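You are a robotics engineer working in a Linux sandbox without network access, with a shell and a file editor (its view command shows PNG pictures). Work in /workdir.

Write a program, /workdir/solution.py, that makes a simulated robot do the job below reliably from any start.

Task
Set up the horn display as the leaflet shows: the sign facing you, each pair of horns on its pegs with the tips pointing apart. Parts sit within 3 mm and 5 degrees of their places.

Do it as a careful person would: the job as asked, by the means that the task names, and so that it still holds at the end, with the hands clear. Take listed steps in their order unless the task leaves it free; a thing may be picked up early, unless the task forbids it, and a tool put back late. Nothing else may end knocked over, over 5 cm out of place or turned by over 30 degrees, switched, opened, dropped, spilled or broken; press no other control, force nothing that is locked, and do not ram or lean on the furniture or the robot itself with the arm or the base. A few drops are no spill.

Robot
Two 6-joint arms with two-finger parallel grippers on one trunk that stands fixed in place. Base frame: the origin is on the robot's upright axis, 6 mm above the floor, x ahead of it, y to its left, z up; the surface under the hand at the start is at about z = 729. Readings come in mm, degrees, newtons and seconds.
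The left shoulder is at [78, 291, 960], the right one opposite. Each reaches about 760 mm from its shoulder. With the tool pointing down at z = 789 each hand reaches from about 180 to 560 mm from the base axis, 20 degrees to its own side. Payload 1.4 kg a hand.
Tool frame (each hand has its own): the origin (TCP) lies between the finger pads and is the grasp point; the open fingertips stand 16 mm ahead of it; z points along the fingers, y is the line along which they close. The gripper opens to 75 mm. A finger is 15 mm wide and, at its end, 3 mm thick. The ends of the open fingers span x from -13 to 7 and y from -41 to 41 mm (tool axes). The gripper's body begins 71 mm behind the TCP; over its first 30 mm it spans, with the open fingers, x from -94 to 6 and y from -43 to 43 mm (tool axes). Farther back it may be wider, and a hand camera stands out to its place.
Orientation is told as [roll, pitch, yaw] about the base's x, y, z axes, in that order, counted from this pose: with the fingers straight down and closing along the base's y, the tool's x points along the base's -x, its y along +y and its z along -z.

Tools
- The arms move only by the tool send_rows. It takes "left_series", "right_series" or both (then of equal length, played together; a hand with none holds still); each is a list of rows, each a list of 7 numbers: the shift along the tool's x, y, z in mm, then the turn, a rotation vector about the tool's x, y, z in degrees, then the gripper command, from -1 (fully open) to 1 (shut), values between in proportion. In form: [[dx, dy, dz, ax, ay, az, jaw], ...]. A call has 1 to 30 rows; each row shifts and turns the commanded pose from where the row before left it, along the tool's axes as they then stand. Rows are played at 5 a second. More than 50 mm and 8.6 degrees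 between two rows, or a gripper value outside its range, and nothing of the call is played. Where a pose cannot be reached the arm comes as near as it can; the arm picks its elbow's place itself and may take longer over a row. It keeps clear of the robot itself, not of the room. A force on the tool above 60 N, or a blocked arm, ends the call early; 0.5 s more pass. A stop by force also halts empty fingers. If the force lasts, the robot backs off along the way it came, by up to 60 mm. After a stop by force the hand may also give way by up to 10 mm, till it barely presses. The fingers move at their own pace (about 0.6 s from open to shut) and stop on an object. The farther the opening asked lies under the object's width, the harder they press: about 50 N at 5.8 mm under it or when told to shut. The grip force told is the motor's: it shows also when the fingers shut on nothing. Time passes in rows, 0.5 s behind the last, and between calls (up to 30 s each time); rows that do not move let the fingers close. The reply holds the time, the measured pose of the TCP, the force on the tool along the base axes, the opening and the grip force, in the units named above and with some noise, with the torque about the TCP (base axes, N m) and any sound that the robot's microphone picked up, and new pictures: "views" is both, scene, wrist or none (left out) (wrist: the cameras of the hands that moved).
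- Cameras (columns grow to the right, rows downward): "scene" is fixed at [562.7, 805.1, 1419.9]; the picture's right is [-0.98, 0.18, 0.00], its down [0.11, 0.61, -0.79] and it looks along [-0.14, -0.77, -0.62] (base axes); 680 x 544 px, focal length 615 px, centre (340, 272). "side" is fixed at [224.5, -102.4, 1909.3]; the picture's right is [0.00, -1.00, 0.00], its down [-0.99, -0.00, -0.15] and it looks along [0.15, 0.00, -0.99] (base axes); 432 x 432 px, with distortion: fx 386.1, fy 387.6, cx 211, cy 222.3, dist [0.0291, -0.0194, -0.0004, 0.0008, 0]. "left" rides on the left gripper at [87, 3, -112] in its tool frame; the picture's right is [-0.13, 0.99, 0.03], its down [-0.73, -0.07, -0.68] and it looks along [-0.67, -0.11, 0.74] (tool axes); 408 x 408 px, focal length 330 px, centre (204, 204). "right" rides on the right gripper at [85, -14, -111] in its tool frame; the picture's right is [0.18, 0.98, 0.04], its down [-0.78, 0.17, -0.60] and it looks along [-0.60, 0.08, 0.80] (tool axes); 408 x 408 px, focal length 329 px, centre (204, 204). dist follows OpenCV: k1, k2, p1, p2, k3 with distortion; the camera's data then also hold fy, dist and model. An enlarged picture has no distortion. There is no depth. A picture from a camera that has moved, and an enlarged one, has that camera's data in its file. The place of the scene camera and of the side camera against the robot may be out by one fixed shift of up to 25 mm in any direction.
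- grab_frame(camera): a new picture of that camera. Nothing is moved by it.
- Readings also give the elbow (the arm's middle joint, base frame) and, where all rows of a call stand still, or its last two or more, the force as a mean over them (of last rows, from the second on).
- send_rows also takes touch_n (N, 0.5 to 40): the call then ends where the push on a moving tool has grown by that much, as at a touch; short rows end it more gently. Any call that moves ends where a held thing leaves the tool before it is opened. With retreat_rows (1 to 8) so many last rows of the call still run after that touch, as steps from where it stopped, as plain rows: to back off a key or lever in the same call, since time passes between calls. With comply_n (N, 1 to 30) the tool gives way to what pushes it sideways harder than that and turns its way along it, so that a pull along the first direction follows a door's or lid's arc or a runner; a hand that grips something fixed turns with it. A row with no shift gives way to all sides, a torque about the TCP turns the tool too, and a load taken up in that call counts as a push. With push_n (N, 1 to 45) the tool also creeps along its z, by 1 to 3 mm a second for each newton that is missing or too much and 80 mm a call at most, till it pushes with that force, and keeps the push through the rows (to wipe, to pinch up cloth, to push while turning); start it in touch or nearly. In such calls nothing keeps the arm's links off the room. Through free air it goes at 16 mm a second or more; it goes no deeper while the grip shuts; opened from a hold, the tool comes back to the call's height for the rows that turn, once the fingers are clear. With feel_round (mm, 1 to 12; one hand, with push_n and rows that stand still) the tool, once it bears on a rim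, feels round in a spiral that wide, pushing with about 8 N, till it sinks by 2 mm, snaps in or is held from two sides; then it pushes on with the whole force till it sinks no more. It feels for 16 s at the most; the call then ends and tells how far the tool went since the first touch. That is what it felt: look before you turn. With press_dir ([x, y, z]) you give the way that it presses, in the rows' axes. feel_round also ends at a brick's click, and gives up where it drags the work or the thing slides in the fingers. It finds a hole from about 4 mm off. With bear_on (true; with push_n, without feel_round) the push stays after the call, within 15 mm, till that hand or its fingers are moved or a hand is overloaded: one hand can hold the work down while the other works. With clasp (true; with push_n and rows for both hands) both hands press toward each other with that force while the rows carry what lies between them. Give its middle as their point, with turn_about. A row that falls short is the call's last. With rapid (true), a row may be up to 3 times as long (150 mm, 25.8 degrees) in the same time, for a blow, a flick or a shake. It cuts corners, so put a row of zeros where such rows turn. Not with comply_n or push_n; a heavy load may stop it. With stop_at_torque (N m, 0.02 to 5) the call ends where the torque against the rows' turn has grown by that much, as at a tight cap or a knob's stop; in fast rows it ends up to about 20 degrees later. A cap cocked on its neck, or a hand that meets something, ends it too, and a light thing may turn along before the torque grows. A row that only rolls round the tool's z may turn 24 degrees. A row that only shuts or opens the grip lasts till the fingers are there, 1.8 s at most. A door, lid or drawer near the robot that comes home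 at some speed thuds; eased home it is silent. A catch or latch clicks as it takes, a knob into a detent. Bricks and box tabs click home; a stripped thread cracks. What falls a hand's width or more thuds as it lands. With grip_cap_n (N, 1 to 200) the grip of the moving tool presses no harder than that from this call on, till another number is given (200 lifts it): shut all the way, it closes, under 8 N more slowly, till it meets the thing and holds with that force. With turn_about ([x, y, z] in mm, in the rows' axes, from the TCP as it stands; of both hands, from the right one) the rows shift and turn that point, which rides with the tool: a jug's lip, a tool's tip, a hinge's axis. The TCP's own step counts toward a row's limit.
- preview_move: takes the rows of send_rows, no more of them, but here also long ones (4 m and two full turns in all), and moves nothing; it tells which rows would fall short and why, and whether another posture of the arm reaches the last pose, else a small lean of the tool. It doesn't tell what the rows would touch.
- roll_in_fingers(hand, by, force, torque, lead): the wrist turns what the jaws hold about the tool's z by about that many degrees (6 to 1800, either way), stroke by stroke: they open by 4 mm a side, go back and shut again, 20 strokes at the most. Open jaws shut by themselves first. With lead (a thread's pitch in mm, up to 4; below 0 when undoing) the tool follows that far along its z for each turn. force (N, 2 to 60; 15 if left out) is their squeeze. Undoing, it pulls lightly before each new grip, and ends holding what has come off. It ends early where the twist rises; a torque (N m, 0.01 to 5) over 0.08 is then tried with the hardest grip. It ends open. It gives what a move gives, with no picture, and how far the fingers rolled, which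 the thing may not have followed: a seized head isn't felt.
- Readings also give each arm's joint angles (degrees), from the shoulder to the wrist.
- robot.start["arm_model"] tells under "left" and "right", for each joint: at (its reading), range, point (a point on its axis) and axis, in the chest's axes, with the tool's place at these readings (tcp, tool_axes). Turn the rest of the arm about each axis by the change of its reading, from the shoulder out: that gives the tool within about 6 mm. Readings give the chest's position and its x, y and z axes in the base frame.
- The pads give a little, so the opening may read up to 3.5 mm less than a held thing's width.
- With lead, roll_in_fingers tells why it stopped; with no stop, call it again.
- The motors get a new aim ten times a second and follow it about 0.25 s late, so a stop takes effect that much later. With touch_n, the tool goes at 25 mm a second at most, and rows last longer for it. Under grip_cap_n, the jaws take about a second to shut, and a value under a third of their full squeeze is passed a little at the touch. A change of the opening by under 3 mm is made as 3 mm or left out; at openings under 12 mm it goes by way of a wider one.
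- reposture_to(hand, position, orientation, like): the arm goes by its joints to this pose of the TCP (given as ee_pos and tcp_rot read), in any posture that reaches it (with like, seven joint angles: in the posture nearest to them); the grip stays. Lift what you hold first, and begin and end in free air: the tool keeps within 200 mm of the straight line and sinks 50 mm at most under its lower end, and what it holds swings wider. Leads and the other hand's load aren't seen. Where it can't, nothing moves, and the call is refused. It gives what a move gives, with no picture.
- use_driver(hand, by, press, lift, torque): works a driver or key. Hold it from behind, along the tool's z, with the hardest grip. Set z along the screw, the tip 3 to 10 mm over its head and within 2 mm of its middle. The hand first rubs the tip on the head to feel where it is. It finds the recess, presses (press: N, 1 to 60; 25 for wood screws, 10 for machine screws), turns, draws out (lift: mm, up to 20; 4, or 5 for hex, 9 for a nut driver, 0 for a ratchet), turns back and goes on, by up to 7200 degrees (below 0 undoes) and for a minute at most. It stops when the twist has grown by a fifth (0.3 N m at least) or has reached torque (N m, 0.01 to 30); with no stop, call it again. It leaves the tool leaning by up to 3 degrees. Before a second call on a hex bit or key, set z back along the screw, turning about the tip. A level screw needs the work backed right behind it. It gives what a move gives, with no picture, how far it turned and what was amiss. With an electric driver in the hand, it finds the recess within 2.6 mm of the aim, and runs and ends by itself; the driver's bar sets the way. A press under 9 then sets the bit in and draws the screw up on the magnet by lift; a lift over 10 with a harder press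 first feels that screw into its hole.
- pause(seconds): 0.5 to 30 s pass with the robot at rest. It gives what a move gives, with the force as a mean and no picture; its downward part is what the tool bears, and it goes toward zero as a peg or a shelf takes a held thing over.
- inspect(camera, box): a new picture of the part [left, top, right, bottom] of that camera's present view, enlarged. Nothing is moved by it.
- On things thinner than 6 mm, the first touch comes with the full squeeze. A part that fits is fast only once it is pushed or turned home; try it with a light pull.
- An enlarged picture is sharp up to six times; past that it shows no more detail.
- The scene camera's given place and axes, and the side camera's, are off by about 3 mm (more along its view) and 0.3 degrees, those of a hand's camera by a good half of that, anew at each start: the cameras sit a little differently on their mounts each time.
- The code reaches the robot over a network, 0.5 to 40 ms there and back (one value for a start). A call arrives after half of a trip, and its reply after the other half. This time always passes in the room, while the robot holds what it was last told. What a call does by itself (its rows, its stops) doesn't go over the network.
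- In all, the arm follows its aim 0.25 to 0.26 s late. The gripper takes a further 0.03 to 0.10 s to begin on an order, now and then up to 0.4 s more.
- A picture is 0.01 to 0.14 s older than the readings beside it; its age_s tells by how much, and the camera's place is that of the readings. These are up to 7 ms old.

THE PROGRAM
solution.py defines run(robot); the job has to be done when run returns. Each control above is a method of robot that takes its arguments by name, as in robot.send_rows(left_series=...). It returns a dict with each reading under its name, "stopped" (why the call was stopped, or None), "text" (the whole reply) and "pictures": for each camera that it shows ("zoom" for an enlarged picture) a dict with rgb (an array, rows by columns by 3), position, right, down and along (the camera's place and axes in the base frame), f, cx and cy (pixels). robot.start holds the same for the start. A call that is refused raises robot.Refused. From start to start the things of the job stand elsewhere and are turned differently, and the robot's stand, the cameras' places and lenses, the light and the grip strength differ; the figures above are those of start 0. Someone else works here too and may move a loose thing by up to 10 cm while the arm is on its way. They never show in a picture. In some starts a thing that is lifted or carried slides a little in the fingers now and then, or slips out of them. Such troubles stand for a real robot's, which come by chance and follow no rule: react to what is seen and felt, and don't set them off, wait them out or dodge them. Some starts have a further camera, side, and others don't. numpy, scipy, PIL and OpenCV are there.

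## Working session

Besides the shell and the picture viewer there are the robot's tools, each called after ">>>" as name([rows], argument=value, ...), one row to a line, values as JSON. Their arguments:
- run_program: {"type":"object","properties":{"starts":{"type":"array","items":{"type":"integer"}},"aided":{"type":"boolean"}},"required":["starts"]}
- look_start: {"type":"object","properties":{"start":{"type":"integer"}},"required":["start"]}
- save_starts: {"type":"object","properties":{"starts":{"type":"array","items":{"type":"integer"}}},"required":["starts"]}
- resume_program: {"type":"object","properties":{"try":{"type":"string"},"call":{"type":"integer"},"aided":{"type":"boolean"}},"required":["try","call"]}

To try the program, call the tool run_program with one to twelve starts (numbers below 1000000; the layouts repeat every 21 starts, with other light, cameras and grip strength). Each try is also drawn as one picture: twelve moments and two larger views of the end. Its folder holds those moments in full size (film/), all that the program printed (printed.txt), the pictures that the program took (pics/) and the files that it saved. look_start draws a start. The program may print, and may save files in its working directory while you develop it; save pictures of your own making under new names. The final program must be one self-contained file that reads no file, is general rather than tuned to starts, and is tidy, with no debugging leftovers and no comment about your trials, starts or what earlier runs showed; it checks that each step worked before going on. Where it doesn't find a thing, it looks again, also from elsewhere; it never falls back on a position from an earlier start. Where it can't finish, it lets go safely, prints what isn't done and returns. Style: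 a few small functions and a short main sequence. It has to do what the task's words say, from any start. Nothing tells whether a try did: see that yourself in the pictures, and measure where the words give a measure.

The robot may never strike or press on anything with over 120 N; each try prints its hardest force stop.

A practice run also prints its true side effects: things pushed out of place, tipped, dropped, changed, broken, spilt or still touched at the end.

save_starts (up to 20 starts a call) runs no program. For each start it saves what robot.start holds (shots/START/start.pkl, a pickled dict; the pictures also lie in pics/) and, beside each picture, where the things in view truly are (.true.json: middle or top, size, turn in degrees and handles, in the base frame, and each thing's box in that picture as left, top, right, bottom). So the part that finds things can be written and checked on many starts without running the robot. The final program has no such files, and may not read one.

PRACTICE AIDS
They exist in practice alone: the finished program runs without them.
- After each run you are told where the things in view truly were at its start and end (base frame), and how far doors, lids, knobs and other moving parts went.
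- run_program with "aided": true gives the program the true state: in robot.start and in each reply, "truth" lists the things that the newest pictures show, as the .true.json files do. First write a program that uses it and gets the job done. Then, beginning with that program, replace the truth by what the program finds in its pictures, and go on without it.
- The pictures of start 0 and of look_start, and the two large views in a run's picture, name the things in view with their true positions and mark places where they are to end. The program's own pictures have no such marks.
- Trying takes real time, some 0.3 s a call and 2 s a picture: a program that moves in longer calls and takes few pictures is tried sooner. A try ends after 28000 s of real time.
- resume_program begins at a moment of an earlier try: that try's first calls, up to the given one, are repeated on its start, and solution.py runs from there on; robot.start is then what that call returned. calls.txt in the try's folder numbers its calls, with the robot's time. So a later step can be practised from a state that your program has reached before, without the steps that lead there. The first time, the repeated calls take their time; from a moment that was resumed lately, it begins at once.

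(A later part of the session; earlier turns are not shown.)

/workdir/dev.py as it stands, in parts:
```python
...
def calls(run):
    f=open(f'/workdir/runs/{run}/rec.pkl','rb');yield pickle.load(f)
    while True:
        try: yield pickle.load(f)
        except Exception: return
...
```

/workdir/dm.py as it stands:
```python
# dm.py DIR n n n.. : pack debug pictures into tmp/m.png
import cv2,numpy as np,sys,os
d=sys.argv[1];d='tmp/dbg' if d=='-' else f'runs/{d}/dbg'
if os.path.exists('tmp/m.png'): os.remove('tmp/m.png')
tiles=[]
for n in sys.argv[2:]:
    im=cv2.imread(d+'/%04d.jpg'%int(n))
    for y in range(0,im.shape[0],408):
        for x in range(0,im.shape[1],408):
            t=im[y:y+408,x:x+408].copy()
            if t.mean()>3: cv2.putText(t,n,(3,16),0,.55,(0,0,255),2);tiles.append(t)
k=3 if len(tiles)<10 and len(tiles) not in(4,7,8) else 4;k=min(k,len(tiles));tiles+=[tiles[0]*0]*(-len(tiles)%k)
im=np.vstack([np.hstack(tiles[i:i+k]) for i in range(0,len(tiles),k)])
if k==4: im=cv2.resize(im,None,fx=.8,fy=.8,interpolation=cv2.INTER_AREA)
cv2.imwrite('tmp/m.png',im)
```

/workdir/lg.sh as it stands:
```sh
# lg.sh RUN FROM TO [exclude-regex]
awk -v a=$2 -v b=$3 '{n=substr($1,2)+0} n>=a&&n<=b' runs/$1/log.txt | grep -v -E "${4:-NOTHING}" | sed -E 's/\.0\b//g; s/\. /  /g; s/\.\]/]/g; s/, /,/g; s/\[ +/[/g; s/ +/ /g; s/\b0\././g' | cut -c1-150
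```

>>> run_program(starts=[63,64,69,71,73,74,77,82,83,66,76,79], aided=true)

```text
start 63: the program ran to its end; ended at 2167 s after 1970 calls; force stops 0; side effects: none; picture: runs/026_start63/film.png
truly, at the start (base frame, mm): stepped side middle [581.0, 58.0, 823.0], turned 83.0 degrees; peg shelf middle [382.0, 53.0, 759.0], turned -97.0 degrees; stepped side middle [529.0, -338.0, 823.0], turned 83.0 degrees; peg shelf middle [338.0, -283.0, 759.0], turned 83.0 degrees; stall sign middle [418.0, -123.0, 778.0], turned 83.0 degrees; black stall horn middle [613.0, 270.0, 774.0], turned 154.0 degrees; black stall horn middle [479.0, 203.0, 774.0], turned -156.0 degrees; red stall horn middle [625.0, 124.0, 774.0], turned -162.0 degrees; red stall horn middle [467.0, -536.0, 774.0], turned -13.0 degrees; gold stall horn middle [504.0, 362.0, 741.0], turned -163.0 degrees; gold stall horn middle [571.0, 123.0, 774.0], turned -146.0 degrees; green stall horn middle [532.0, -513.0, 774.0], turned 92.0 degrees; green stall horn middle [415.0, -316.0, 774.0], turned -17.0 degrees; white stall horn middle [358.0, -515.0, 774.0], turned 61.0 degrees; white stall horn middle [669.0, -600.0, 741.0], turned -25.0 degrees; blue stall horn middle [678.0, 232.0, 774.0], turned 124.0 degrees
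truly, at the end (base frame, mm): stepped side middle [589.0, -12.0, 827.0], turned -97.0 degrees; peg shelf middle [531.0, -137.0, 807.0], turned -97.0 degrees; stepped side middle [556.0, -273.0, 827.0], turned -97.0 degrees; peg shelf middle [585.0, -143.0, 851.0], turned 83.0 degrees; stall sign middle [627.0, -149.0, 913.0], turned -97.0 degrees; black stall horn middle [590.0, -112.0, 884.0], turned 175.0 degrees; black stall horn middle [597.0, -53.0, 884.0], turned -9.0 degrees; red stall horn middle [574.0, -234.0, 884.0], turned 172.0 degrees; red stall horn middle [582.0, -175.0, 884.0], turned -9.0 degrees; gold stall horn middle [535.0, -105.0, 839.0], turned 175.0 degrees; gold stall horn middle [542.0, -46.0, 839.0], turned -7.0 degrees; green stall horn middle [519.0, -228.0, 839.0], turned 173.0 degrees; green stall horn middle [527.0, -169.0, 839.0], turned -7.0 degrees; white stall horn middle [486.0, -39.0, 794.0], turned -7.0 degrees; white stall horn middle [479.0, -98.0, 794.0], turned 173.0 degrees; blue stall horn middle [471.0, -162.0, 794.0], turned -9.0 degrees
At the sign: the fingers missed the sign.
At the sign: the sign did not go into its joints.
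The display is set up.
TRUE 0/0 0/0 2/0 1/0 1/0 1/-2 2/-1 1/2 1/-2 1/0 1/0 1/2 1/0 1/0 60/178 1/0 1/-2
calls 1970 real 3405 cpu 270 MB 386

start 64: the program ran to its end; ended at 1624 s after 1501 calls; force stops 0; side effects: none; picture: runs/026_start64/film.png
truly, at the start (base frame, mm): stepped side middle [600.0, 113.0, 818.0], turned 88.0 degrees; peg shelf middle [378.0, 122.0, 759.0], turned 99.0 degrees; stepped side middle [560.0, -238.0, 818.0], turned 86.0 degrees; peg shelf middle [380.0, -199.0, 759.0], turned -94.0 degrees; stall sign middle [444.0, -45.0, 777.0], turned 86.0 degrees; black stall horn middle [674.0, 352.0, 763.0], turned -151.0 degrees; black stall horn middle [580.0, 283.0, 773.0], turned -138.0 degrees; red stall horn middle [583.0, -442.0, 773.0], turned -134.0 degrees; red stall horn middle [639.0, 270.0, 773.0], turned 68.0 degrees; gold stall horn middle [472.0, 253.0, 773.0], turned 83.0 degrees; gold stall horn middle [448.0, -476.0, 763.0], turned -5.0 degrees; green stall horn middle [471.0, -327.0, 773.0], turned 74.0 degrees; green stall horn middle [610.0, 366.0, 763.0], turned -103.0 degrees; white stall horn middle [556.0, -382.0, 773.0], turned -72.0 degrees; white stall horn middle [349.0, -403.0, 773.0], turned -119.0 degrees; blue stall horn middle [504.0, -453.0, 763.0], turned -53.0 degrees
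truly, at the end (base frame, mm): stepped side middle [596.0, 67.0, 823.0], turned -94.0 degrees; peg shelf middle [548.0, -51.0, 803.0], turned 86.0 degrees; stepped side middle [580.0, -176.0, 823.0], turned -94.0 degrees; peg shelf middle [600.0, -56.0, 845.0], turned -94.0 degrees; stall sign middle [639.0, -58.0, 902.0], turned -94.0 degrees; black stall horn middle [602.0, -26.0, 875.0], turned 178.0 degrees; black stall horn middle [605.0, 29.0, 875.0], turned -5.0 degrees; red stall horn middle [594.0, -141.0, 875.0], turned 173.0 degrees; red stall horn middle [598.0, -86.0, 875.0], turned -4.0 degrees; gold stall horn middle [554.0, 34.0, 833.0], turned -4.0 degrees; gold stall horn middle [550.0, -22.0, 833.0], turned 174.0 degrees; green stall horn middle [546.0, -81.0, 833.0], turned -3.0 degrees; green stall horn middle [542.0, -136.0, 833.0], turned 179.0 degrees; white stall horn middle [503.0, 36.0, 792.0], turned -4.0 degrees; white stall horn middle [499.0, -19.0, 792.0], turned 178.0 degrees; blue stall horn middle [495.0, -79.0, 792.0], turned -4.0 degrees
The display is set up.
TRUE 0/-0 0/-0 1/-0 1/-0 1/-0 1/-1 1/-3 0/2 1/-0 1/-0 1/3 1/-2 1/1 1/-0 54/180 0/2 1/-0
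calls 1501 real 2643 cpu 202 MB 229

start 69: the program ran to its end; ended at 1931 s after 1693 calls; force stops 0; side effects: none; picture: runs/026_start69/film.png
truly, at the start (base frame, mm): stepped side middle [601.0, 68.0, 833.0], turned 80.0 degrees; peg shelf middle [389.0, 65.0, 771.0], turned 78.0 degrees; stepped side middle [534.0, -316.0, 833.0], turned 80.0 degrees; peg shelf middle [342.0, -243.0, 771.0], turned 80.0 degrees; stall sign middle [434.0, -101.0, 789.0], turned 80.0 degrees; black stall horn middle [551.0, 213.0, 786.0], turned -56.0 degrees; black stall horn middle [516.0, -509.0, 786.0], turned 65.0 degrees; blue stall horn middle [469.0, -370.0, 786.0], turned 157.0 degrees; blue stall horn middle [637.0, 231.0, 786.0], turned -144.0 degrees; red stall horn middle [667.0, 118.0, 786.0], turned -174.0 degrees; red stall horn middle [705.0, 255.0, 786.0], turned 152.0 degrees; green stall horn middle [323.0, -456.0, 786.0], turned 135.0 degrees; green stall horn middle [454.0, 401.0, 753.0], turned -106.0 degrees; white stall horn middle [578.0, -431.0, 786.0], turned -152.0 degrees; white stall horn middle [393.0, -328.0, 786.0], turned 39.0 degrees; gold stall horn middle [441.0, 273.0, 786.0], turned 14.0 degrees
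truly, at the end (base frame, mm): stepped side middle [606.0, 0.0, 838.0], turned -100.0 degrees; peg shelf middle [543.0, -119.0, 817.0], turned 80.0 degrees; stepped side middle [562.0, -253.0, 838.0], turned -100.0 degrees; peg shelf middle [596.0, -129.0, 861.0], turned -100.0 degrees; stall sign middle [637.0, -135.0, 922.0], turned -100.0 degrees; black stall horn middle [612.0, -40.0, 893.0], turned -11.0 degrees; black stall horn middle [602.0, -98.0, 893.0], turned 171.0 degrees; blue stall horn middle [581.0, -217.0, 893.0], turned 171.0 degrees; blue stall horn middle [591.0, -159.0, 893.0], turned -10.0 degrees; red stall horn middle [548.0, -88.0, 849.0], turned 172.0 degrees; red stall horn middle [558.0, -31.0, 849.0], turned -9.0 degrees; green stall horn middle [527.0, -208.0, 849.0], turned 172.0 degrees; green stall horn middle [538.0, -150.0, 849.0], turned -11.0 degrees; white stall horn middle [495.0, -80.0, 805.0], turned 170.0 degrees; white stall horn middle [505.0, -21.0, 805.0], turned -12.0 degrees; gold stall horn middle [485.0, -141.0, 805.0], turned -12.0 degrees
At the sign: the sign did not go into its joints.
At the left gold horn: something is in the way of the left hand.
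The display is set up.
TRUE 0/-0 0/-0 0/-0 1/-0 1/-0 0/-1 0/1 0/1 0/-0 0/1 0/2 1/2 1/-1 1/-2 58/178 1/-0 1/-2
calls 1693 real 3266 cpu 236 MB 369

start 71: the program ran to its end; ended at 1467 s after 1319 calls; force stops 0; side effects: none; picture: runs/026_start71/film.png
truly, at the start (base frame, mm): stepped side middle [478.0, -38.0, 827.0], turned 78.0 degrees; peg shelf middle [287.0, -26.0, 765.0], turned 78.0 degrees; stepped side middle [395.0, -414.0, 827.0], turned 78.0 degrees; peg shelf middle [216.0, -345.0, 765.0], turned 78.0 degrees; stall sign middle [306.0, -197.0, 784.0], turned 78.0 degrees; black stall horn middle [443.0, 98.0, 780.0], turned -88.0 degrees; black stall horn middle [401.0, -657.0, 770.0], turned 103.0 degrees; gold stall horn middle [332.0, 300.0, 748.0], turned 157.0 degrees; gold stall horn middle [228.0, -568.0, 780.0], turned -57.0 degrees; red stall horn middle [584.0, 134.0, 780.0], turned -173.0 degrees; red stall horn middle [546.0, 57.0, 780.0], turned -157.0 degrees; green stall horn middle [167.0, -520.0, 780.0], turned -137.0 degrees; green stall horn middle [440.0, 279.0, 748.0], turned -96.0 degrees; white stall horn middle [395.0, -574.0, 780.0], turned 26.0 degrees; white stall horn middle [396.0, -451.0, 780.0], turned -140.0 degrees; blue stall horn middle [341.0, -646.0, 770.0], turned 156.0 degrees
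truly, at the end (base frame, mm): stepped side middle [426.0, -353.0, 832.0], turned -102.0 degrees; peg shelf middle [413.0, -220.0, 811.0], turned 78.0 degrees; stepped side middle [481.0, -105.0, 832.0], turned -102.0 degrees; peg shelf middle [466.0, -232.0, 855.0], turned -102.0 degrees; stall sign middle [505.0, -240.0, 914.0], turned -103.0 degrees; black stall horn middle [486.0, -146.0, 886.0], turned -11.0 degrees; black stall horn middle [473.0, -202.0, 886.0], turned 169.0 degrees; gold stall horn middle [460.0, -262.0, 886.0], turned -14.0 degrees; gold stall horn middle [447.0, -318.0, 886.0], turned 166.0 degrees; red stall horn middle [420.0, -190.0, 843.0], turned 168.0 degrees; red stall horn middle [432.0, -133.0, 843.0], turned -10.0 degrees; green stall horn middle [394.0, -306.0, 843.0], turned 166.0 degrees; green stall horn middle [407.0, -250.0, 843.0], turned -12.0 degrees; white stall horn middle [380.0, -123.0, 799.0], turned -14.0 degrees; white stall horn middle [368.0, -179.0, 799.0], turned 169.0 degrees; blue stall horn middle [342.0, -295.0, 799.0], turned 170.0 degrees
At the left green horn: the right arm was stopped (stopped in row 4 (right hand): the held thing left the tool; the commanded pose is now the measured one).
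The display is set up.
TRUE 0/1 0/1 0/1 1/1 1/-0 2/2 1/-1 1/2 1/-1 0/3 1/-1 0/1 1/1 1/-1 1/3 1/2 58/-177
calls 1319 real 2318 cpu 225 MB 361

start 73: the program ran to its end; ended at 1835 s after 1574 calls; force stops 0; side effects: none; picture: runs/026_start73/film.png
truly, at the start (base frame, mm): stepped side middle [561.0, 257.0, 837.0], turned 101.0 degrees; peg shelf middle [364.0, 213.0, 773.0], turned 99.0 degrees; stepped side middle [635.0, -133.0, 837.0], turned 101.0 degrees; peg shelf middle [438.0, -140.0, 773.0], turned 101.0 degrees; stall sign middle [463.0, 37.0, 792.0], turned 101.0 degrees; black stall horn middle [307.0, 416.0, 789.0], turned 100.0 degrees; black stall horn middle [475.0, -328.0, 789.0], turned -125.0 degrees; gold stall horn middle [736.0, -295.0, 789.0], turned -48.0 degrees; gold stall horn middle [679.0, -330.0, 789.0], turned 69.0 degrees; blue stall horn middle [441.0, 369.0, 789.0], turned 63.0 degrees; blue stall horn middle [604.0, 449.0, 789.0], turned 106.0 degrees; green stall horn middle [658.0, 331.0, 778.0], turned 28.0 degrees; green stall horn middle [436.0, 290.0, 789.0], turned -15.0 degrees; white stall horn middle [551.0, -359.0, 789.0], turned 126.0 degrees; white stall horn middle [421.0, 426.0, 789.0], turned 171.0 degrees; red stall horn middle [531.0, -183.0, 789.0], turned 26.0 degrees
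truly, at the end (base frame, mm): stepped side middle [641.0, -63.0, 842.0], turned -79.0 degrees; peg shelf middle [575.0, 57.0, 821.0], turned 101.0 degrees; stepped side middle [591.0, 194.0, 842.0], turned -79.0 degrees; peg shelf middle [628.0, 68.0, 866.0], turned 101.0 degrees; stall sign middle [670.0, 75.0, 927.0], turned -79.0 degrees; black stall horn middle [611.0, 157.0, 898.0], turned 11.0 degrees; black stall horn middle [622.0, 99.0, 898.0], turned -169.0 degrees; gold stall horn middle [633.0, 36.0, 898.0], turned 14.0 degrees; gold stall horn middle [645.0, -22.0, 898.0], turned -170.0 degrees; blue stall horn middle [569.0, 88.0, 853.0], turned -169.0 degrees; blue stall horn middle [557.0, 147.0, 853.0], turned 11.0 degrees; green stall horn middle [581.0, 26.0, 853.0], turned 10.0 degrees; green stall horn middle [592.0, -32.0, 853.0], turned -170.0 degrees; white stall horn middle [513.0, 79.0, 809.0], turned -168.0 degrees; white stall horn middle [502.0, 136.0, 809.0], turned 11.0 degrees; red stall horn middle [526.0, 16.0, 809.0], turned 11.0 degrees
The display is set up.
TRUE 0/-0 0/-0 1/-0 1/-0 1/-0 1/-0 1/-1 0/-0 2/3 1/-0 1/-1 1/-0 1/-1 1/-0 60/180 1/1 0/-0
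calls 1574 real 2991 cpu 240 MB 211

start 74: the program ran to its end; ended at 1544 s after 1414 calls; force stops 0; side effects: none; picture: runs/026_start74/film.png
truly, at the start (base frame, mm): stepped side middle [554.0, 44.0, 830.0], turned 80.0 degrees; peg shelf middle [361.0, 50.0, 768.0], turned 81.0 degrees; stepped side middle [485.0, -339.0, 830.0], turned 80.0 degrees; peg shelf middle [287.0, -283.0, 768.0], turned 83.0 degrees; stall sign middle [387.0, -123.0, 786.0], turned 80.0 degrees; black stall horn middle [504.0, -538.0, 783.0], turned -171.0 degrees; black stall horn middle [512.0, 200.0, 783.0], turned -85.0 degrees; red stall horn middle [547.0, -439.0, 783.0], turned 166.0 degrees; red stall horn middle [352.0, -316.0, 783.0], turned 160.0 degrees; blue stall horn middle [592.0, 222.0, 783.0], turned -44.0 degrees; blue stall horn middle [636.0, 105.0, 783.0], turned -18.0 degrees; green stall horn middle [758.0, 175.0, 750.0], turned 164.0 degrees; green stall horn middle [602.0, 278.0, 772.0], turned -52.0 degrees; white stall horn middle [426.0, -566.0, 772.0], turned 179.0 degrees; white stall horn middle [338.0, -397.0, 783.0], turned 10.0 degrees; gold stall horn middle [424.0, 226.0, 783.0], turned -53.0 degrees
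truly, at the end (base frame, mm): stepped side middle [560.0, -24.0, 835.0], turned -100.0 degrees; peg shelf middle [497.0, -142.0, 815.0], turned 80.0 degrees; stepped side middle [514.0, -277.0, 835.0], turned -100.0 degrees; peg shelf middle [550.0, -152.0, 858.0], turned 80.0 degrees; stall sign middle [590.0, -159.0, 919.0], turned -100.0 degrees; black stall horn middle [556.0, -122.0, 890.0], turned 172.0 degrees; black stall horn middle [566.0, -64.0, 890.0], turned -8.0 degrees; red stall horn middle [534.0, -240.0, 890.0], turned 170.0 degrees; red stall horn middle [544.0, -183.0, 890.0], turned -11.0 degrees; blue stall horn middle [513.0, -54.0, 846.0], turned -11.0 degrees; blue stall horn middle [502.0, -111.0, 846.0], turned 168.0 degrees; green stall horn middle [491.0, -173.0, 846.0], turned -10.0 degrees; green stall horn middle [481.0, -231.0, 846.0], turned 172.0 degrees; white stall horn middle [448.0, -102.0, 802.0], turned 169.0 degrees; white stall horn middle [459.0, -45.0, 802.0], turned -12.0 degrees; gold stall horn middle [427.0, -221.0, 802.0], turned 173.0 degrees
The display is set up.
TRUE 0/0 0/0 2/0 1/0 1/0 1/2 1/0 1/2 0/-1 1/-1 1/2 2/-2 1/0 1/-2 1/3 1/-1 58/-177
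calls 1414 real 2585 cpu 204 MB 364

start 77: the program ran to its end; ended at 1547 s after 1441 calls; force stops 0; side effects: none; picture: runs/026_start77/film.png
truly, at the start (base frame, mm): stepped side middle [550.0, 169.0, 823.0], turned 90.0 degrees; peg shelf middle [345.0, 155.0, 759.0], turned 93.0 degrees; stepped side middle [568.0, -199.0, 823.0], turned 92.0 degrees; peg shelf middle [357.0, -168.0, 759.0], turned 98.0 degrees; stall sign middle [422.0, -5.0, 778.0], turned 92.0 degrees; black stall horn middle [723.0, 383.0, 741.0], turned 91.0 degrees; black stall horn middle [346.0, 374.0, 774.0], turned -41.0 degrees; gold stall horn middle [387.0, -385.0, 774.0], turned -87.0 degrees; gold stall horn middle [497.0, -407.0, 774.0], turned 64.0 degrees; red stall horn middle [561.0, 253.0, 774.0], turned 171.0 degrees; red stall horn middle [484.0, 390.0, 774.0], turned 72.0 degrees; green stall horn middle [521.0, -361.0, 774.0], turned -140.0 degrees; green stall horn middle [588.0, -313.0, 774.0], turned 134.0 degrees; white stall horn middle [612.0, 361.0, 774.0], turned -75.0 degrees; white stall horn middle [452.0, -238.0, 774.0], turned 84.0 degrees; blue stall horn middle [750.0, -418.0, 741.0], turned 101.0 degrees
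truly, at the end (base frame, mm): stepped side middle [573.0, 131.0, 828.0], turned -88.0 degrees; peg shelf middle [590.0, 0.0, 852.0], turned 92.0 degrees; stepped side middle [583.0, -131.0, 828.0], turned -88.0 degrees; peg shelf middle [535.0, -1.0, 807.0], turned 92.0 degrees; stall sign middle [633.0, 1.0, 913.0], turned -88.0 degrees; black stall horn middle [590.0, 32.0, 884.0], turned -176.0 degrees; black stall horn middle [587.0, 92.0, 884.0], turned 3.0 degrees; gold stall horn middle [594.0, -91.0, 884.0], turned -178.0 degrees; gold stall horn middle [591.0, -32.0, 884.0], turned 4.0 degrees; red stall horn middle [534.0, 31.0, 839.0], turned -177.0 degrees; red stall horn middle [532.0, 90.0, 839.0], turned 1.0 degrees; green stall horn middle [536.0, -32.0, 839.0], turned 3.0 degrees; green stall horn middle [538.0, -92.0, 839.0], turned -176.0 degrees; white stall horn middle [476.0, 88.0, 794.0], turned 2.0 degrees; white stall horn middle [479.0, 29.0, 794.0], turned -178.0 degrees; blue stall horn middle [481.0, -35.0, 794.0], turned 4.0 degrees
The display is set up.
TRUE 0/-0 0/-0 1/-0 1/-0 2/-0 0/1 0/-0 1/2 1/2 0/-1 1/2 1/1 1/1 1/-0 60/-178 1/-0 1/2
calls 1441 real 2500 cpu 211 MB 364

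start 82: the program ran to its end; ended at 1376 s after 1315 calls; force stops 0; side effects: none; picture: runs/026_start82/film.png
truly, at the start (base frame, mm): stepped side middle [544.0, 156.0, 827.0], turned 89.0 degrees; peg shelf middle [355.0, 129.0, 765.0], turned 89.0 degrees; stepped side middle [540.0, -229.0, 827.0], turned 89.0 degrees; peg shelf middle [333.0, -189.0, 765.0], turned 88.0 degrees; stall sign middle [409.0, -35.0, 783.0], turned 89.0 degrees; black stall horn middle [620.0, 314.0, 780.0], turned -176.0 degrees; black stall horn middle [461.0, -429.0, 780.0], turned -15.0 degrees; blue stall horn middle [460.0, 205.0, 780.0], turned -37.0 degrees; blue stall horn middle [414.0, 401.0, 769.0], turned -27.0 degrees; red stall horn middle [383.0, -460.0, 769.0], turned 42.0 degrees; red stall horn middle [528.0, 283.0, 780.0], turned -17.0 degrees; green stall horn middle [589.0, 201.0, 780.0], turned 102.0 degrees; green stall horn middle [496.0, -308.0, 780.0], turned 63.0 degrees; white stall horn middle [435.0, -305.0, 780.0], turned 45.0 degrees; white stall horn middle [619.0, -436.0, 780.0], turned 159.0 degrees; gold stall horn middle [548.0, 358.0, 780.0], turned 165.0 degrees
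truly, at the end (base frame, mm): stepped side middle [558.0, -163.0, 831.0], turned -91.0 degrees; peg shelf middle [572.0, -36.0, 854.0], turned 89.0 degrees; stepped side middle [561.0, 91.0, 831.0], turned -91.0 degrees; peg shelf middle [517.0, -36.0, 811.0], turned 89.0 degrees; stall sign middle [612.0, -36.0, 914.0], turned -90.0 degrees; black stall horn middle [572.0, -5.0, 886.0], turned 180.0 degrees; black stall horn middle [573.0, 53.0, 886.0], turned 0.0 degrees; blue stall horn middle [571.0, -66.0, 886.0], turned 3.0 degrees; blue stall horn middle [572.0, -124.0, 886.0], turned -179.0 degrees; red stall horn middle [517.0, -5.0, 842.0], turned 179.0 degrees; red stall horn middle [519.0, 52.0, 842.0], turned -2.0 degrees; green stall horn middle [516.0, -125.0, 842.0], turned 178.0 degrees; green stall horn middle [518.0, -67.0, 842.0], turned -1.0 degrees; white stall horn middle [466.0, 53.0, 799.0], turned -2.0 degrees; white stall horn middle [465.0, -5.0, 799.0], turned -180.0 degrees; gold stall horn middle [465.0, -66.0, 799.0], turned -1.0 degrees
The display is set up.
TRUE 0/-0 0/-0 1/-0 1/-0 1/1 1/1 2/2 1/1 1/4 1/-1 1/-1 1/-0 1/-0 1/-1 58/180 1/1 1/-0
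calls 1315 real 2178 cpu 190 MB 236

start 83: the program ran to its end; ended at 1401 s after 1261 calls; force stops 0; side effects: none; picture: runs/026_start83/film.png
truly, at the start (base frame, mm): stepped side middle [541.0, 181.0, 812.0], turned 85.0 degrees; peg shelf middle [363.0, 161.0, 753.0], turned 81.0 degrees; stepped side middle [550.0, -168.0, 813.0], turned -89.0 degrees; peg shelf middle [352.0, -150.0, 753.0], turned 89.0 degrees; stall sign middle [418.0, 17.0, 771.0], turned 91.0 degrees; black stall horn middle [503.0, -310.0, 767.0], turned 129.0 degrees; black stall horn middle [663.0, -317.0, 757.0], turned 137.0 degrees; gold stall horn middle [509.0, 359.0, 767.0], turned -42.0 degrees; gold stall horn middle [574.0, -263.0, 767.0], turned -151.0 degrees; red stall horn middle [437.0, -176.0, 767.0], turned -36.0 degrees; red stall horn middle [564.0, 434.0, 757.0], turned 95.0 degrees; green stall horn middle [375.0, 368.0, 767.0], turned -7.0 degrees; green stall horn middle [658.0, 292.0, 757.0], turned -125.0 degrees; white stall horn middle [379.0, -353.0, 767.0], turned -61.0 degrees; white stall horn middle [500.0, -409.0, 757.0], turned -178.0 degrees; blue stall horn middle [587.0, 253.0, 767.0], turned 127.0 degrees
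truly, at the end (base frame, mm): stepped side middle [563.0, 141.0, 817.0], turned -89.0 degrees; peg shelf middle [575.0, 19.0, 839.0], turned 91.0 degrees; stepped side middle [565.0, -105.0, 817.0], turned -89.0 degrees; peg shelf middle [523.0, 18.0, 797.0], turned 91.0 degrees; stall sign middle [615.0, 18.0, 897.0], turned -90.0 degrees; black stall horn middle [575.0, 104.0, 870.0], turned -1.0 degrees; black stall horn middle [575.0, 48.0, 870.0], turned -179.0 degrees; gold stall horn middle [576.0, -11.0, 870.0], turned 0.0 degrees; gold stall horn middle [577.0, -67.0, 870.0], turned -180.0 degrees; red stall horn middle [523.0, 48.0, 828.0], turned -178.0 degrees; red stall horn middle [522.0, 104.0, 828.0], turned 4.0 degrees; green stall horn middle [523.0, -12.0, 828.0], turned 3.0 degrees; green stall horn middle [524.0, -68.0, 828.0], turned -179.0 degrees; white stall horn middle [471.0, 103.0, 786.0], turned 2.0 degrees; white stall horn middle [472.0, 47.0, 786.0], turned -178.0 degrees; blue stall horn middle [473.0, -68.0, 786.0], turned 178.0 degrees
The display is set up.
TRUE 0/1 0/1 1/1 1/1 1/-0 1/-1 1/-0 1/1 1/-0 1/4 1/1 1/2 1/3 0/2 1/-2 0/2 56/178
calls 1261 real 2273 cpu 178 MB 230

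start 66: the program ran to its end; ended at 1464 s after 1342 calls; force stops 0; side effects: none; picture: runs/026_start66/film.png
truly, at the start (base frame, mm): stepped side middle [490.0, 98.0, 829.0], turned 90.0 degrees; peg shelf middle [295.0, 69.0, 767.0], turned 82.0 degrees; stepped side middle [428.0, -291.0, 829.0], turned 79.0 degrees; peg shelf middle [250.0, -257.0, 767.0], turned 82.0 degrees; stall sign middle [346.0, -84.0, 785.0], turned 82.0 degrees; black stall horn middle [365.0, 106.0, 782.0], turned 81.0 degrees; black stall horn middle [533.0, 178.0, 782.0], turned -60.0 degrees; red stall horn middle [340.0, -502.0, 782.0], turned -104.0 degrees; red stall horn middle [564.0, 297.0, 771.0], turned -143.0 degrees; gold stall horn middle [506.0, -415.0, 782.0], turned -141.0 degrees; gold stall horn middle [476.0, -488.0, 782.0], turned -73.0 degrees; green stall horn middle [317.0, -355.0, 782.0], turned -92.0 degrees; green stall horn middle [383.0, -341.0, 782.0], turned -107.0 degrees; white stall horn middle [486.0, 248.0, 782.0], turned 173.0 degrees; white stall horn middle [440.0, 185.0, 782.0], turned 173.0 degrees; blue stall horn middle [280.0, -576.0, 750.0], turned -31.0 degrees
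truly, at the end (base frame, mm): stepped side middle [496.0, 5.0, 834.0], turned -98.0 degrees; peg shelf middle [437.0, -116.0, 814.0], turned 82.0 degrees; stepped side middle [461.0, -249.0, 834.0], turned -98.0 degrees; peg shelf middle [491.0, -123.0, 857.0], turned 82.0 degrees; stall sign middle [531.0, -129.0, 917.0], turned -98.0 degrees; black stall horn middle [495.0, -92.0, 889.0], turned 174.0 degrees; black stall horn middle [503.0, -35.0, 889.0], turned -9.0 degrees; red stall horn middle [479.0, -211.0, 889.0], turned 175.0 degrees; red stall horn middle [487.0, -153.0, 889.0], turned -8.0 degrees; gold stall horn middle [442.0, -85.0, 845.0], turned 172.0 degrees; gold stall horn middle [450.0, -28.0, 845.0], turned -10.0 degrees; green stall horn middle [425.0, -204.0, 845.0], turned 173.0 degrees; green stall horn middle [434.0, -146.0, 845.0], turned -10.0 degrees; white stall horn middle [388.0, -78.0, 801.0], turned 172.0 degrees; white stall horn middle [396.0, -21.0, 801.0], turned -9.0 degrees; blue stall horn middle [380.0, -140.0, 801.0], turned -8.0 degrees
The display is set up.
TRUE 0/-0 0/-0 1/-0 1/-0 1/-0 0/-1 1/3 1/2 1/-0 1/-2 1/1 1/-0 2/-2 1/-1 58/180 1/-0 1/-0
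calls 1342 real 2276 cpu 199 MB 367

start 76: the program ran to its end; ended at 2175 s after 1789 calls; force stops 0; side effects: none; picture: runs/026_start76/film.png
truly, at the start (base frame, mm): stepped side middle [480.0, 92.0, 826.0], turned 87.0 degrees; peg shelf middle [296.0, 73.0, 767.0], turned 87.0 degrees; stepped side middle [463.0, -279.0, 826.0], turned 87.0 degrees; peg shelf middle [294.0, -240.0, 767.0], turned 88.0 degrees; stall sign middle [343.0, -87.0, 784.0], turned 87.0 degrees; black stall horn middle [533.0, 332.0, 771.0], turned -126.0 degrees; black stall horn middle [484.0, 218.0, 781.0], turned -133.0 degrees; blue stall horn middle [376.0, 130.0, 781.0], turned -91.0 degrees; blue stall horn middle [378.0, -369.0, 781.0], turned 48.0 degrees; red stall horn middle [435.0, -449.0, 781.0], turned -174.0 degrees; red stall horn middle [442.0, -323.0, 781.0], turned -178.0 degrees; green stall horn middle [286.0, 391.0, 750.0], turned -72.0 degrees; green stall horn middle [569.0, 183.0, 781.0], turned 103.0 degrees; white stall horn middle [282.0, -493.0, 771.0], turned -78.0 degrees; white stall horn middle [554.0, -577.0, 750.0], turned 107.0 degrees; gold stall horn middle [386.0, 370.0, 750.0], turned -151.0 degrees
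truly, at the end (base frame, mm): stepped side middle [495.0, 28.0, 831.0], turned -93.0 degrees; peg shelf middle [448.0, -92.0, 811.0], turned 87.0 degrees; stepped side middle [483.0, -217.0, 831.0], turned -93.0 degrees; peg shelf middle [500.0, -95.0, 853.0], turned 87.0 degrees; stall sign middle [539.0, -98.0, 911.0], turned -93.0 degrees; black stall horn middle [502.0, -65.0, 883.0], turned 178.0 degrees; black stall horn middle [504.0, -10.0, 883.0], turned -4.0 degrees; blue stall horn middle [496.0, -180.0, 883.0], turned 178.0 degrees; blue stall horn middle [499.0, -125.0, 883.0], turned -2.0 degrees; red stall horn middle [452.0, -7.0, 841.0], turned -4.0 degrees; red stall horn middle [450.0, -62.0, 841.0], turned 177.0 degrees; green stall horn middle [447.0, -122.0, 841.0], turned -4.0 degrees; green stall horn middle [444.0, -178.0, 841.0], turned 176.0 degrees; white stall horn middle [400.0, -4.0, 800.0], turned -4.0 degrees; white stall horn middle [398.0, -60.0, 800.0], turned 179.0 degrees; gold stall horn middle [393.0, -176.0, 800.0], turned 179.0 degrees
At the right red horn: the right arm was stopped (stopped in row 5 (right hand): the held thing left the tool; the commanded pose is now the measured one).
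At the right gold horn: the horn is not in its place.
At the right white horn: the right arm was stopped (stopped in row 4 (right hand): the held thing left the tool; the commanded pose is now the measured one).
At the right white horn: something is in the way to the horn.
At the left gold horn: the left arm was stopped (stopped in row 4 (left hand): the held thing left the tool; the commanded pose is now the measured one).
Not done: left gold horn.
TRUE 0/-0 0/-0 1/-0 1/-0 1/-0 1/-1 1/1 1/1 1/1 1/-1 1/-1 1/-0 1/-1 2/-1 0/2 1/2 56/-178
calls 1789 real 2980 cpu 334 MB 373

start 79: the program ran to its end; ended at 1441 s after 984 calls; force stops 0; side effects: none; picture: runs/026_start79/film.png
truly, at the start (base frame, mm): stepped side middle [452.0, 164.0, 817.0], turned 101.0 degrees; peg shelf middle [262.0, 140.0, 754.0], turned 95.0 degrees; stepped side middle [484.0, -204.0, 817.0], turned 95.0 degrees; peg shelf middle [290.0, -192.0, 754.0], turned 95.0 degrees; stall sign middle [333.0, -21.0, 773.0], turned 95.0 degrees; black stall horn middle [517.0, 427.0, 758.0], turned -158.0 degrees; black stall horn middle [567.0, -380.0, 769.0], turned 136.0 degrees; blue stall horn middle [246.0, 352.0, 769.0], turned 104.0 degrees; blue stall horn middle [375.0, 379.0, 769.0], turned -156.0 degrees; red stall horn middle [580.0, -280.0, 769.0], turned 109.0 degrees; red stall horn middle [409.0, -378.0, 769.0], turned 60.0 degrees; green stall horn middle [477.0, -254.0, 769.0], turned 163.0 degrees; green stall horn middle [300.0, -411.0, 769.0], turned 31.0 degrees; white stall horn middle [388.0, -415.0, 769.0], turned 23.0 degrees; white stall horn middle [451.0, 326.0, 769.0], turned -106.0 degrees; gold stall horn middle [614.0, 340.0,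 736.0], turned 41.0 degrees
truly, at the end (base frame, mm): stepped side middle [474.0, 121.0, 822.0], turned -85.0 degrees; peg shelf middle [262.0, 140.0, 754.0], turned 95.0 degrees; stepped side middle [463.0, -202.0, 756.0], turned 95.0 degrees; peg shelf middle [290.0, -192.0, 754.0], turned 95.0 degrees; stall sign middle [333.0, -21.0, 773.0], turned 95.0 degrees; black stall horn middle [517.0, 427.0, 758.0], turned -158.0 degrees; black stall horn middle [567.0, -380.0, 769.0], turned 136.0 degrees; blue stall horn middle [246.0, 352.0, 769.0], turned 104.0 degrees; blue stall horn middle [375.0, 379.0, 769.0], turned -156.0 degrees; red stall horn middle [580.0, -280.0, 769.0], turned 109.0 degrees; red stall horn middle [409.0, -378.0, 769.0], turned 60.0 degrees; green stall horn middle [456.0, -259.0, 769.0], turned 135.0 degrees; green stall horn middle [300.0, -411.0, 769.0], turned 31.0 degrees; white stall horn middle [388.0, -415.0, 769.0], turned 23.0 degrees; white stall horn middle [451.0, 326.0, 769.0], turned -106.0 degrees; gold stall horn middle [614.0, 340.0, 736.0], turned 41.0 degrees
At the right side: the place for the side is not where it should be.
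At the right side: the side is not in its place.
Not found: 1 of the side parts.
At the right side: the side is not where it should be.
Not done: right side, lower shelf, upper shelf, sign, left black horn, right blue horn, right black horn, left blue horn, left red horn, right green horn, right red horn, left green horn, left white horn, right gold horn, right white horn, left gold horn.
TRUE 33/7 33/-173t94 198/7 254/7 240/-173 368/-156 553/26 398/-42 481/-154 393/111 120/-43 327/-69 189/137 268/-104 562/-137t103 340/76 496/43t103
calls 984 real 1696 cpu 183 MB 196
```

```bash
cd /workdir; cp -r src src_026; n=$(grep -m1 "##### right side" runs/026_start79/log.txt | sed 's/\[//;s/\].*//'); bash lg.sh 026_start79 $n $((n+150)) "ease" | head -60
```

```text
[172] ##### right side 254.9
[172] == hand over 6.3 right side [55.3 -0 113.2] [-5.9 0 -8.1] [0 0 0]
[178] meas side [1.48] [[.76,458]] seat [.1 -0 0 0 -.1 -.1] piv [.5 .6 -0 ]
[183] meas side [1.48] [[.76,459]] seat [.1 -0 0 0 -0 -.1] piv [.3 .3 0 ]
[185] settle 0 .69 F[-.8,-1.2,-.7] g35.1/0 lag[-1.1 -.4 .1]
[187] grip 8.3 8.76 [-1.4 -.4 -.5 .1 -.3 .2] F[-.5,.5,.5] g8.3/43 lag[.1 -.2 .3]
[193] meas side [1.57] [[.8,516]] seat [-.1 -.1 .1 -.1 -0 .1] piv [-.1 -.2 -.2]
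[199] meas side [1.65] [[.84,450]] seat [-.1 -0 0 0 0 0 ] piv [0 -0 .1]
[206] meas side [1.7] [[.86,559]] seat [-.1 0 0 0 0 0 ] piv [-2.6 -.7 1 ]
[213] meas side [1.66] [[.85,444]] seat [-.1 -0 0 0 0 0 ] piv [.7 -.3 -.1]
[215] settle 0 .6 F[.2,-.4,-.1] g34.6/0 lag[-1.6 1 -.9]
[217] grip 8.1 8.76 [-.3 .9 .7 -.1 -.5 .3] F[.2,0,-.4] g8.1/42 lag[-.5 1.1 -1.1]
[223] meas side [1.61] [[.83,528]] seat [.1 .1 -0 -.1 -0 0 ] piv [.1 -.1 -.1]
[223] == mount 3.97 left side [-42.9 -.1 20.8] [7.5 0 -6.6] [0 0 0]
[228] meas side [1.42,1.31] [[.74,298]] seat [.7 -.1 .1 .1 .1 .1] piv [0 -.3 -.2]
[231] meas side [1.35,1.27] [[.74,284],[.23,62]] seat [.5 0 .1 0 -0 0 ] piv [-.4 -.8 -.1]
[231] off [-.8 .4 28.9 .2 .5 -.1]
[231] TROUBLE the place for the side is not where it should be
[239] follow_base .57 [.1 .2 .4 0 -.3 -0 ] .69
[239] == mount 3.82 left side [-42.3 0 21.7] [7.5 0 -6.6] [0 0 0]
[241] meas side [1.34,1.22] [[.69,299]] seat [-.3 -0 -0 -0 -0 -0 ] piv [-.1 -.1 -.4]
[244] meas side [1.11,.94,.95,1.15,1.25,1.27] [[.7,296],[.66,69]] seat [1 0 3.7 -.2 -.4 .1] piv [.4 .3 -0 ]
[244] off [1.5 1.5 27.4 .2 .1 -.2]
[248] meas side [1.49,1.36] [[.76,277],[.9,55]] seat [-0 .1 .4 -.1 -.2 0 ] piv [.4 .4 .1]
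[248] off [.8 1.3 18.7 .2 -.5 .1]
[252] settle 4 .36 F[.4,.3,.3] g8.1/42 lag[-.5 1.7 -1.3]
[253] rub? [-.7 1.5 10.5 -.7 1.8 10.6] push [1.1 .7 .1] [-.5,-1.1,2.3]
[255] meas side [1.46,1.41] [[.74,255],[.92,40]] seat [.1 -.1 -.2 .2 .1 -0 ] piv [-.3 -.4 -.3]
[255] off [-1.6 1.1 10.9 -.4 -0 .1]
[255] PLUNGED 0 [-1.6 .8 10.8 -1.6 .9 10.9] rim 14.66 push [.7 .6 .8] drift [.5 -.3] F[-.5,-1.1,2.3] g8.1/42 lag[.2 2.2 -.5]
[256] righted [-.4 2 10 -.4 -0 .1] F[-1.3,1,2] g8.1/42 lag[.6 2.6 -1.3]
[267] meas side [.33,.29,.31] [[.13,833],[.62,157]] seat [-1.4 0 .2 .6 0 -0 ] piv [-.1 -1.1 -1.6]
[267] AUDIT .13 [-1.4 0 .2 .6 0 -0 ]
[267] TROUBLE the side is not in its place
[273] follow_base .64 [.1 -.1 .2 -0 .1 -0 ] .66
[278] meas side [.33,.29,.38] [[.18,683],[.55,197]] seat [-2.3 5.5 -24.9 9.1 -11.4 -19.8] piv [-.1 -.3 -.3]
[285] look_for 110 .21 [62.8 -110.3 29 10.7 18.5 161.4]
```

```bash
cd /workdir && bash lg.sh 026_start79 255 266 | grep ease; cat rr.py; cat > tr.py <<'EOF'
# tr.py RUN FROM TO name : truth of a part over the calls
from dev import *
run,a,b,nm=sys.argv[1],int(sys.argv[2]),int(sys.argv[3]),sys.argv[4]
for n,c in enumerate(calls(run)):
    if a<=n<=b and c[0]=='send_rows' and not isinstance(c[2],str):
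        r=c[2];h='left' if 'left_series' in c[1] else 'right'
        print(n,h[0],len(c[1][h+'_series']),r[h+'_ee_pos'],r[h+'_ft_force'],r[h+'_grip_width'],*['%d %d %d/%d/%d'%(*t['centre'],t['yaw'],t['tilt']) for t in r.get('truth') or [] if all(w in t['name'] for w in nm.split())],sep=' ')
    if n>b: break
EOF
python tr.py 026_start79 252 266 side; python dm.py 026_start79 231 255
```

```text
[257] ease [0 -0 -5.5] push [1.2 -1 4.7] [-.9,1.1,3.7]
# rr.py RUN FROM TO [name]: readings and truth per call
from dev import *
np.set_printoptions(precision=1,suppress=True,linewidth=160)
run,a,b=sys.argv[1],int(sys.argv[2]),int(sys.argv[3]);it=calls(run);next(it)
n0=int(open(f'runs/{run}/log.txt').read().split(']')[0][1:])-1 if os.environ.get('RES') else 0
for n,(name,k,r) in enumerate(it,n0+1):
    if n>b: break
    if n<a or name!='send_rows': continue
    h='left' if 'left_series' in k else 'right';p=np.array(r[h+'_ee_pos'])
    L=[t for t in r.get('truth') or [] if len(sys.argv)>4 and sys.argv[4] in t['name']];t=L and min(L,key=lambda t:norm(t['centre']-p))
    print(n,h[0],'t%.1f'%r['time_s'],len(k[h+'_series']),p,'g',r[h+'_grip_width'],r[h+'_grasp_force'],np.array(r[h+'_ft_force']),(np.array(t['centre'])-p,t['yaw'],t['tilt']) if t else '',(r['stopped'] or '')[:60])
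252 l 1 [452.5, -140.3, 801.6] [0.4, 0.3, 0.3] 8.1 474 121 822/-85/0 496 -134 843/-85/1
253 l 10 [452.1, -138.8, 794.7] [-0.5, -1.1, 2.3] 8.1 474 121 822/-85/0 496 -132 836/-85/1
256 l 1 [452.8, -138.0, 794.5] [-1.3, 1.0, 2.0] 8.1 474 121 822/-85/0 496 -132 836/-85/1
257 l 3 [454.0, -139.1, 793.7] [-0.9, 1.1, 3.7] 8.1 474 121 822/-85/0 497 -133 837/-85/1
258 l 2 [454.3, -139.0, 794.4] [-1.2, 2.3, 0.6] 8.1 474 121 822/-85/0 497 -133 836/-85/1
259 l 1 [453.7, -139.8, 793.6] [-0.5, 1.8, 0.4] 34.3 474 121 822/-85/0 500 -168 828/-105/31
260 l 7 [418.2, -142.9, 824.7] [0.5, -2.6, -0.1] 34.3 474 121 822/-85/0 479 -182 818/-123/47
261 l 16 [201.8, 190.4, 1038.0] [0.9, -1.1, 1.2] 34.1 474 121 822/-85/0 463 -202 756/95/94
262 l 1 [201.1, 190.7, 1038.1] [0.6, 0.1, 0.2] 74.9 474 121 822/-85/0 463 -202 756/95/94
263 r 2 [203.7, -194.8, 1041.1] [-2.1, -0.9, -0.8] 74.9 474 121 822/-85/0 463 -202 756/95/94
```

View /workdir/tmp/m.png

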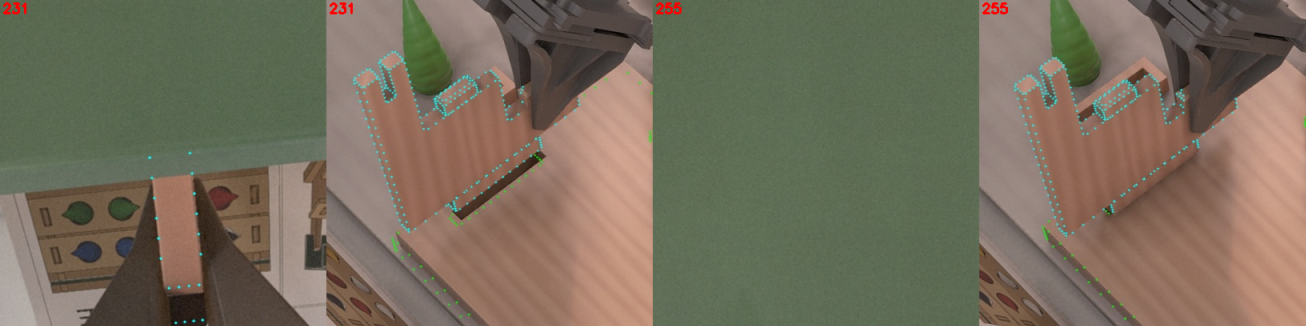

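```bash
cd /workdir && grep -n -E "TROUBLE|#####|NO MOVE" runs/026_start76/log.txt | cut -c1-90 | sed -n '10,32p'; sed -n 118,190p src/vision.py
```

```text
370:[829] ##### left red horn 836.1
401:[870] ##### right green horn 882.4
453:[948] ##### right red horn 974.8
474:[963] TROUBLE the right arm was stopped (stopped in row 5 (right hand): the held thing
504:[1017] ##### left green horn 1059.9
535:[1066] ##### left white horn 1122.3
565:[1118] ##### right gold horn 1178.8
594:[1162] TROUBLE the horn is not in its place
650:[1256] ##### right white horn 1354.4
670:[1271] TROUBLE the right arm was stopped (stopped in row 4 (right hand): the held thin
681:[1297] TROUBLE something is in the way to the horn
736:[1395] ##### left gold horn 1515.1
764:[1539] TROUBLE the left arm was stopped (stopped in row 4 (left hand): the held thing 
777:[1686] NO MOVE
778:[1686] NO MOVE
779:[1686] NO MOVE
780:[1686] NO MOVE
781:[1686] NO MOVE
782:[1686] NO MOVE
783:[1686] NO MOVE
784:[1686] NO MOVE
785:[1686] NO MOVE
786:[1686] NO MOVE
        miss = (places[:, None] - guesses.astype(np.float32) @ J.T) / spread
        match = strengths[:, None] * np.exp(-0.5 * np.minimum(miss * miss, 30))
        total = match.sum(0) + 1e-9
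        weight = total / (total + 0.3) / spread ** 2 / 2
        aim = (match * places[:, None]).sum(0) / total
        firmness = J.T * weight[:, None] @ J
        guesses = np.linalg.solve(firmness + np.eye(J.shape[1]), ((weight * aim) @ J - moved)[..., None])[..., 0]
    met = match.max(0)
    best = np.argmax(met.sum(1) - ((guesses + moved) ** 2).sum(1))
    return guesses[best], firmness[best], met[best]


def wide_guess(terms, tries, random):
    guesses = random.normal(size=(tries, terms[0].shape[1])) * (np.arange(tries) > 0)[:, None]
    return best_guess(*terms, guesses, 0, (0.5, 0.3, 0.2, 0.1, 0.05, 0.02, 0))


def guess_in_turn(groups, tries, random):
    """Match one thing in one picture after the other, each within the room that the earlier ones leave."""
    size = groups[0][0].shape[1]
    mean, room = np.zeros(size), np.eye(size)
    for J, places, *others in sorted(groups, key=lambda group: -len(group[0]) * random.uniform(1, 3)):
        guess, firmness, met = wide_guess((J @ room, places - (J @ mean)[:, None], *others), tries, random)
        if met.sum() > 0.35 * len(met) + 3:
            gains, ways = np.linalg.eigh(firmness)
            mean, room = mean + room @ guess, room @ ways / np.sqrt(1 + abs(gains) / 20)
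    return mean


def fit(views, things, free, scene=(), tries=24, slack=0.0):
    """Move the free frames, each within about its six sigmas, till the things' edges meet the pictures'.

    Returns for each thing the share of its edges that were met, with every view counting, and how many points were seen.
    """
    start, random = {frame: frame.T for frame in free}, np.random.default_rng(0)
    moved = np.zeros(6 * len(free))
    for wide, widths in ((2.5, (0.04, 0.02, 0)), (0.3, (0.04, 0.02, 0.01, 0)), (0, (0, 0, 0))):
        found = [(i, *seen) for view in views for i, thing in enumerate(things)
                 if (seen := edge_terms(view, thing, scene, free, wide, slack))]
        if not found:
            return np.zeros((len(things), 2))
        owners, groups, weights = zip(*found)
        terms, guesses = [np.concatenate(column) for column in zip(*groups)], [0 * moved]
        if wide > 1:
            guesses = [wide_guess(terms, tries, random)[0]]
            guesses += [guess_in_turn(groups, tries, random) for _ in range(3 * (len(free) > 1 < tries))]
        guess, _, met = best_guess(*terms, np.array(guesses), moved, widths)
        moved += guess
        for (frame, sigma), change in zip(free.items(), moved.reshape(-1, 6)):
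            frame.T = start[frame] @ step(change * sigma)
    owners, weights = np.repeat(owners, list(map(len, weights))), np.concatenate(weights)
    hits, total, count = (np.bincount(owners, values, len(things)) for values in (met * weights, weights, None))
    return np.column_stack([hits / np.maximum(total, 1e-9), count])


def loose(mm, degrees):
    return np.array([mm] * 3 + [degrees] * 3, float)



# ---------------------------------------------------------------- searching in pictures
def edge_maps(view, scene, level, spread):
    """For eight directions of an edge: how much more clearly than usual one runs near each pixel.

    Pixels where the level is hidden by the scene tell nothing, nor does the picture's rim.
    """
    image = cv2.GaussianBlur(np.log(view.rgb + np.float32(25)) @ CONTRAST, (0, 0), 0.9)
    dy, dx = np.gradient(image, axis=(0, 1))
    xx, xy, yy = (np.einsum("ijk,ijk->ij", a, b) for a, b in ((dx, dx), (dx, dy), (dy, dy)))
    power, angle = xx + yy, np.arctan2(2 * xy, xx - yy)
    strength = power / (power + 7 * np.exp(cv2.blur(np.log(power + 2e-6), (41, 41))))
    strength *= power > 0.6 * cv2.dilate(power, np.ones((3, 3)))
    pixels = np.stack(np.meshgrid(*(np.arange(3, size, 6) for size in view.size)), -1)
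```

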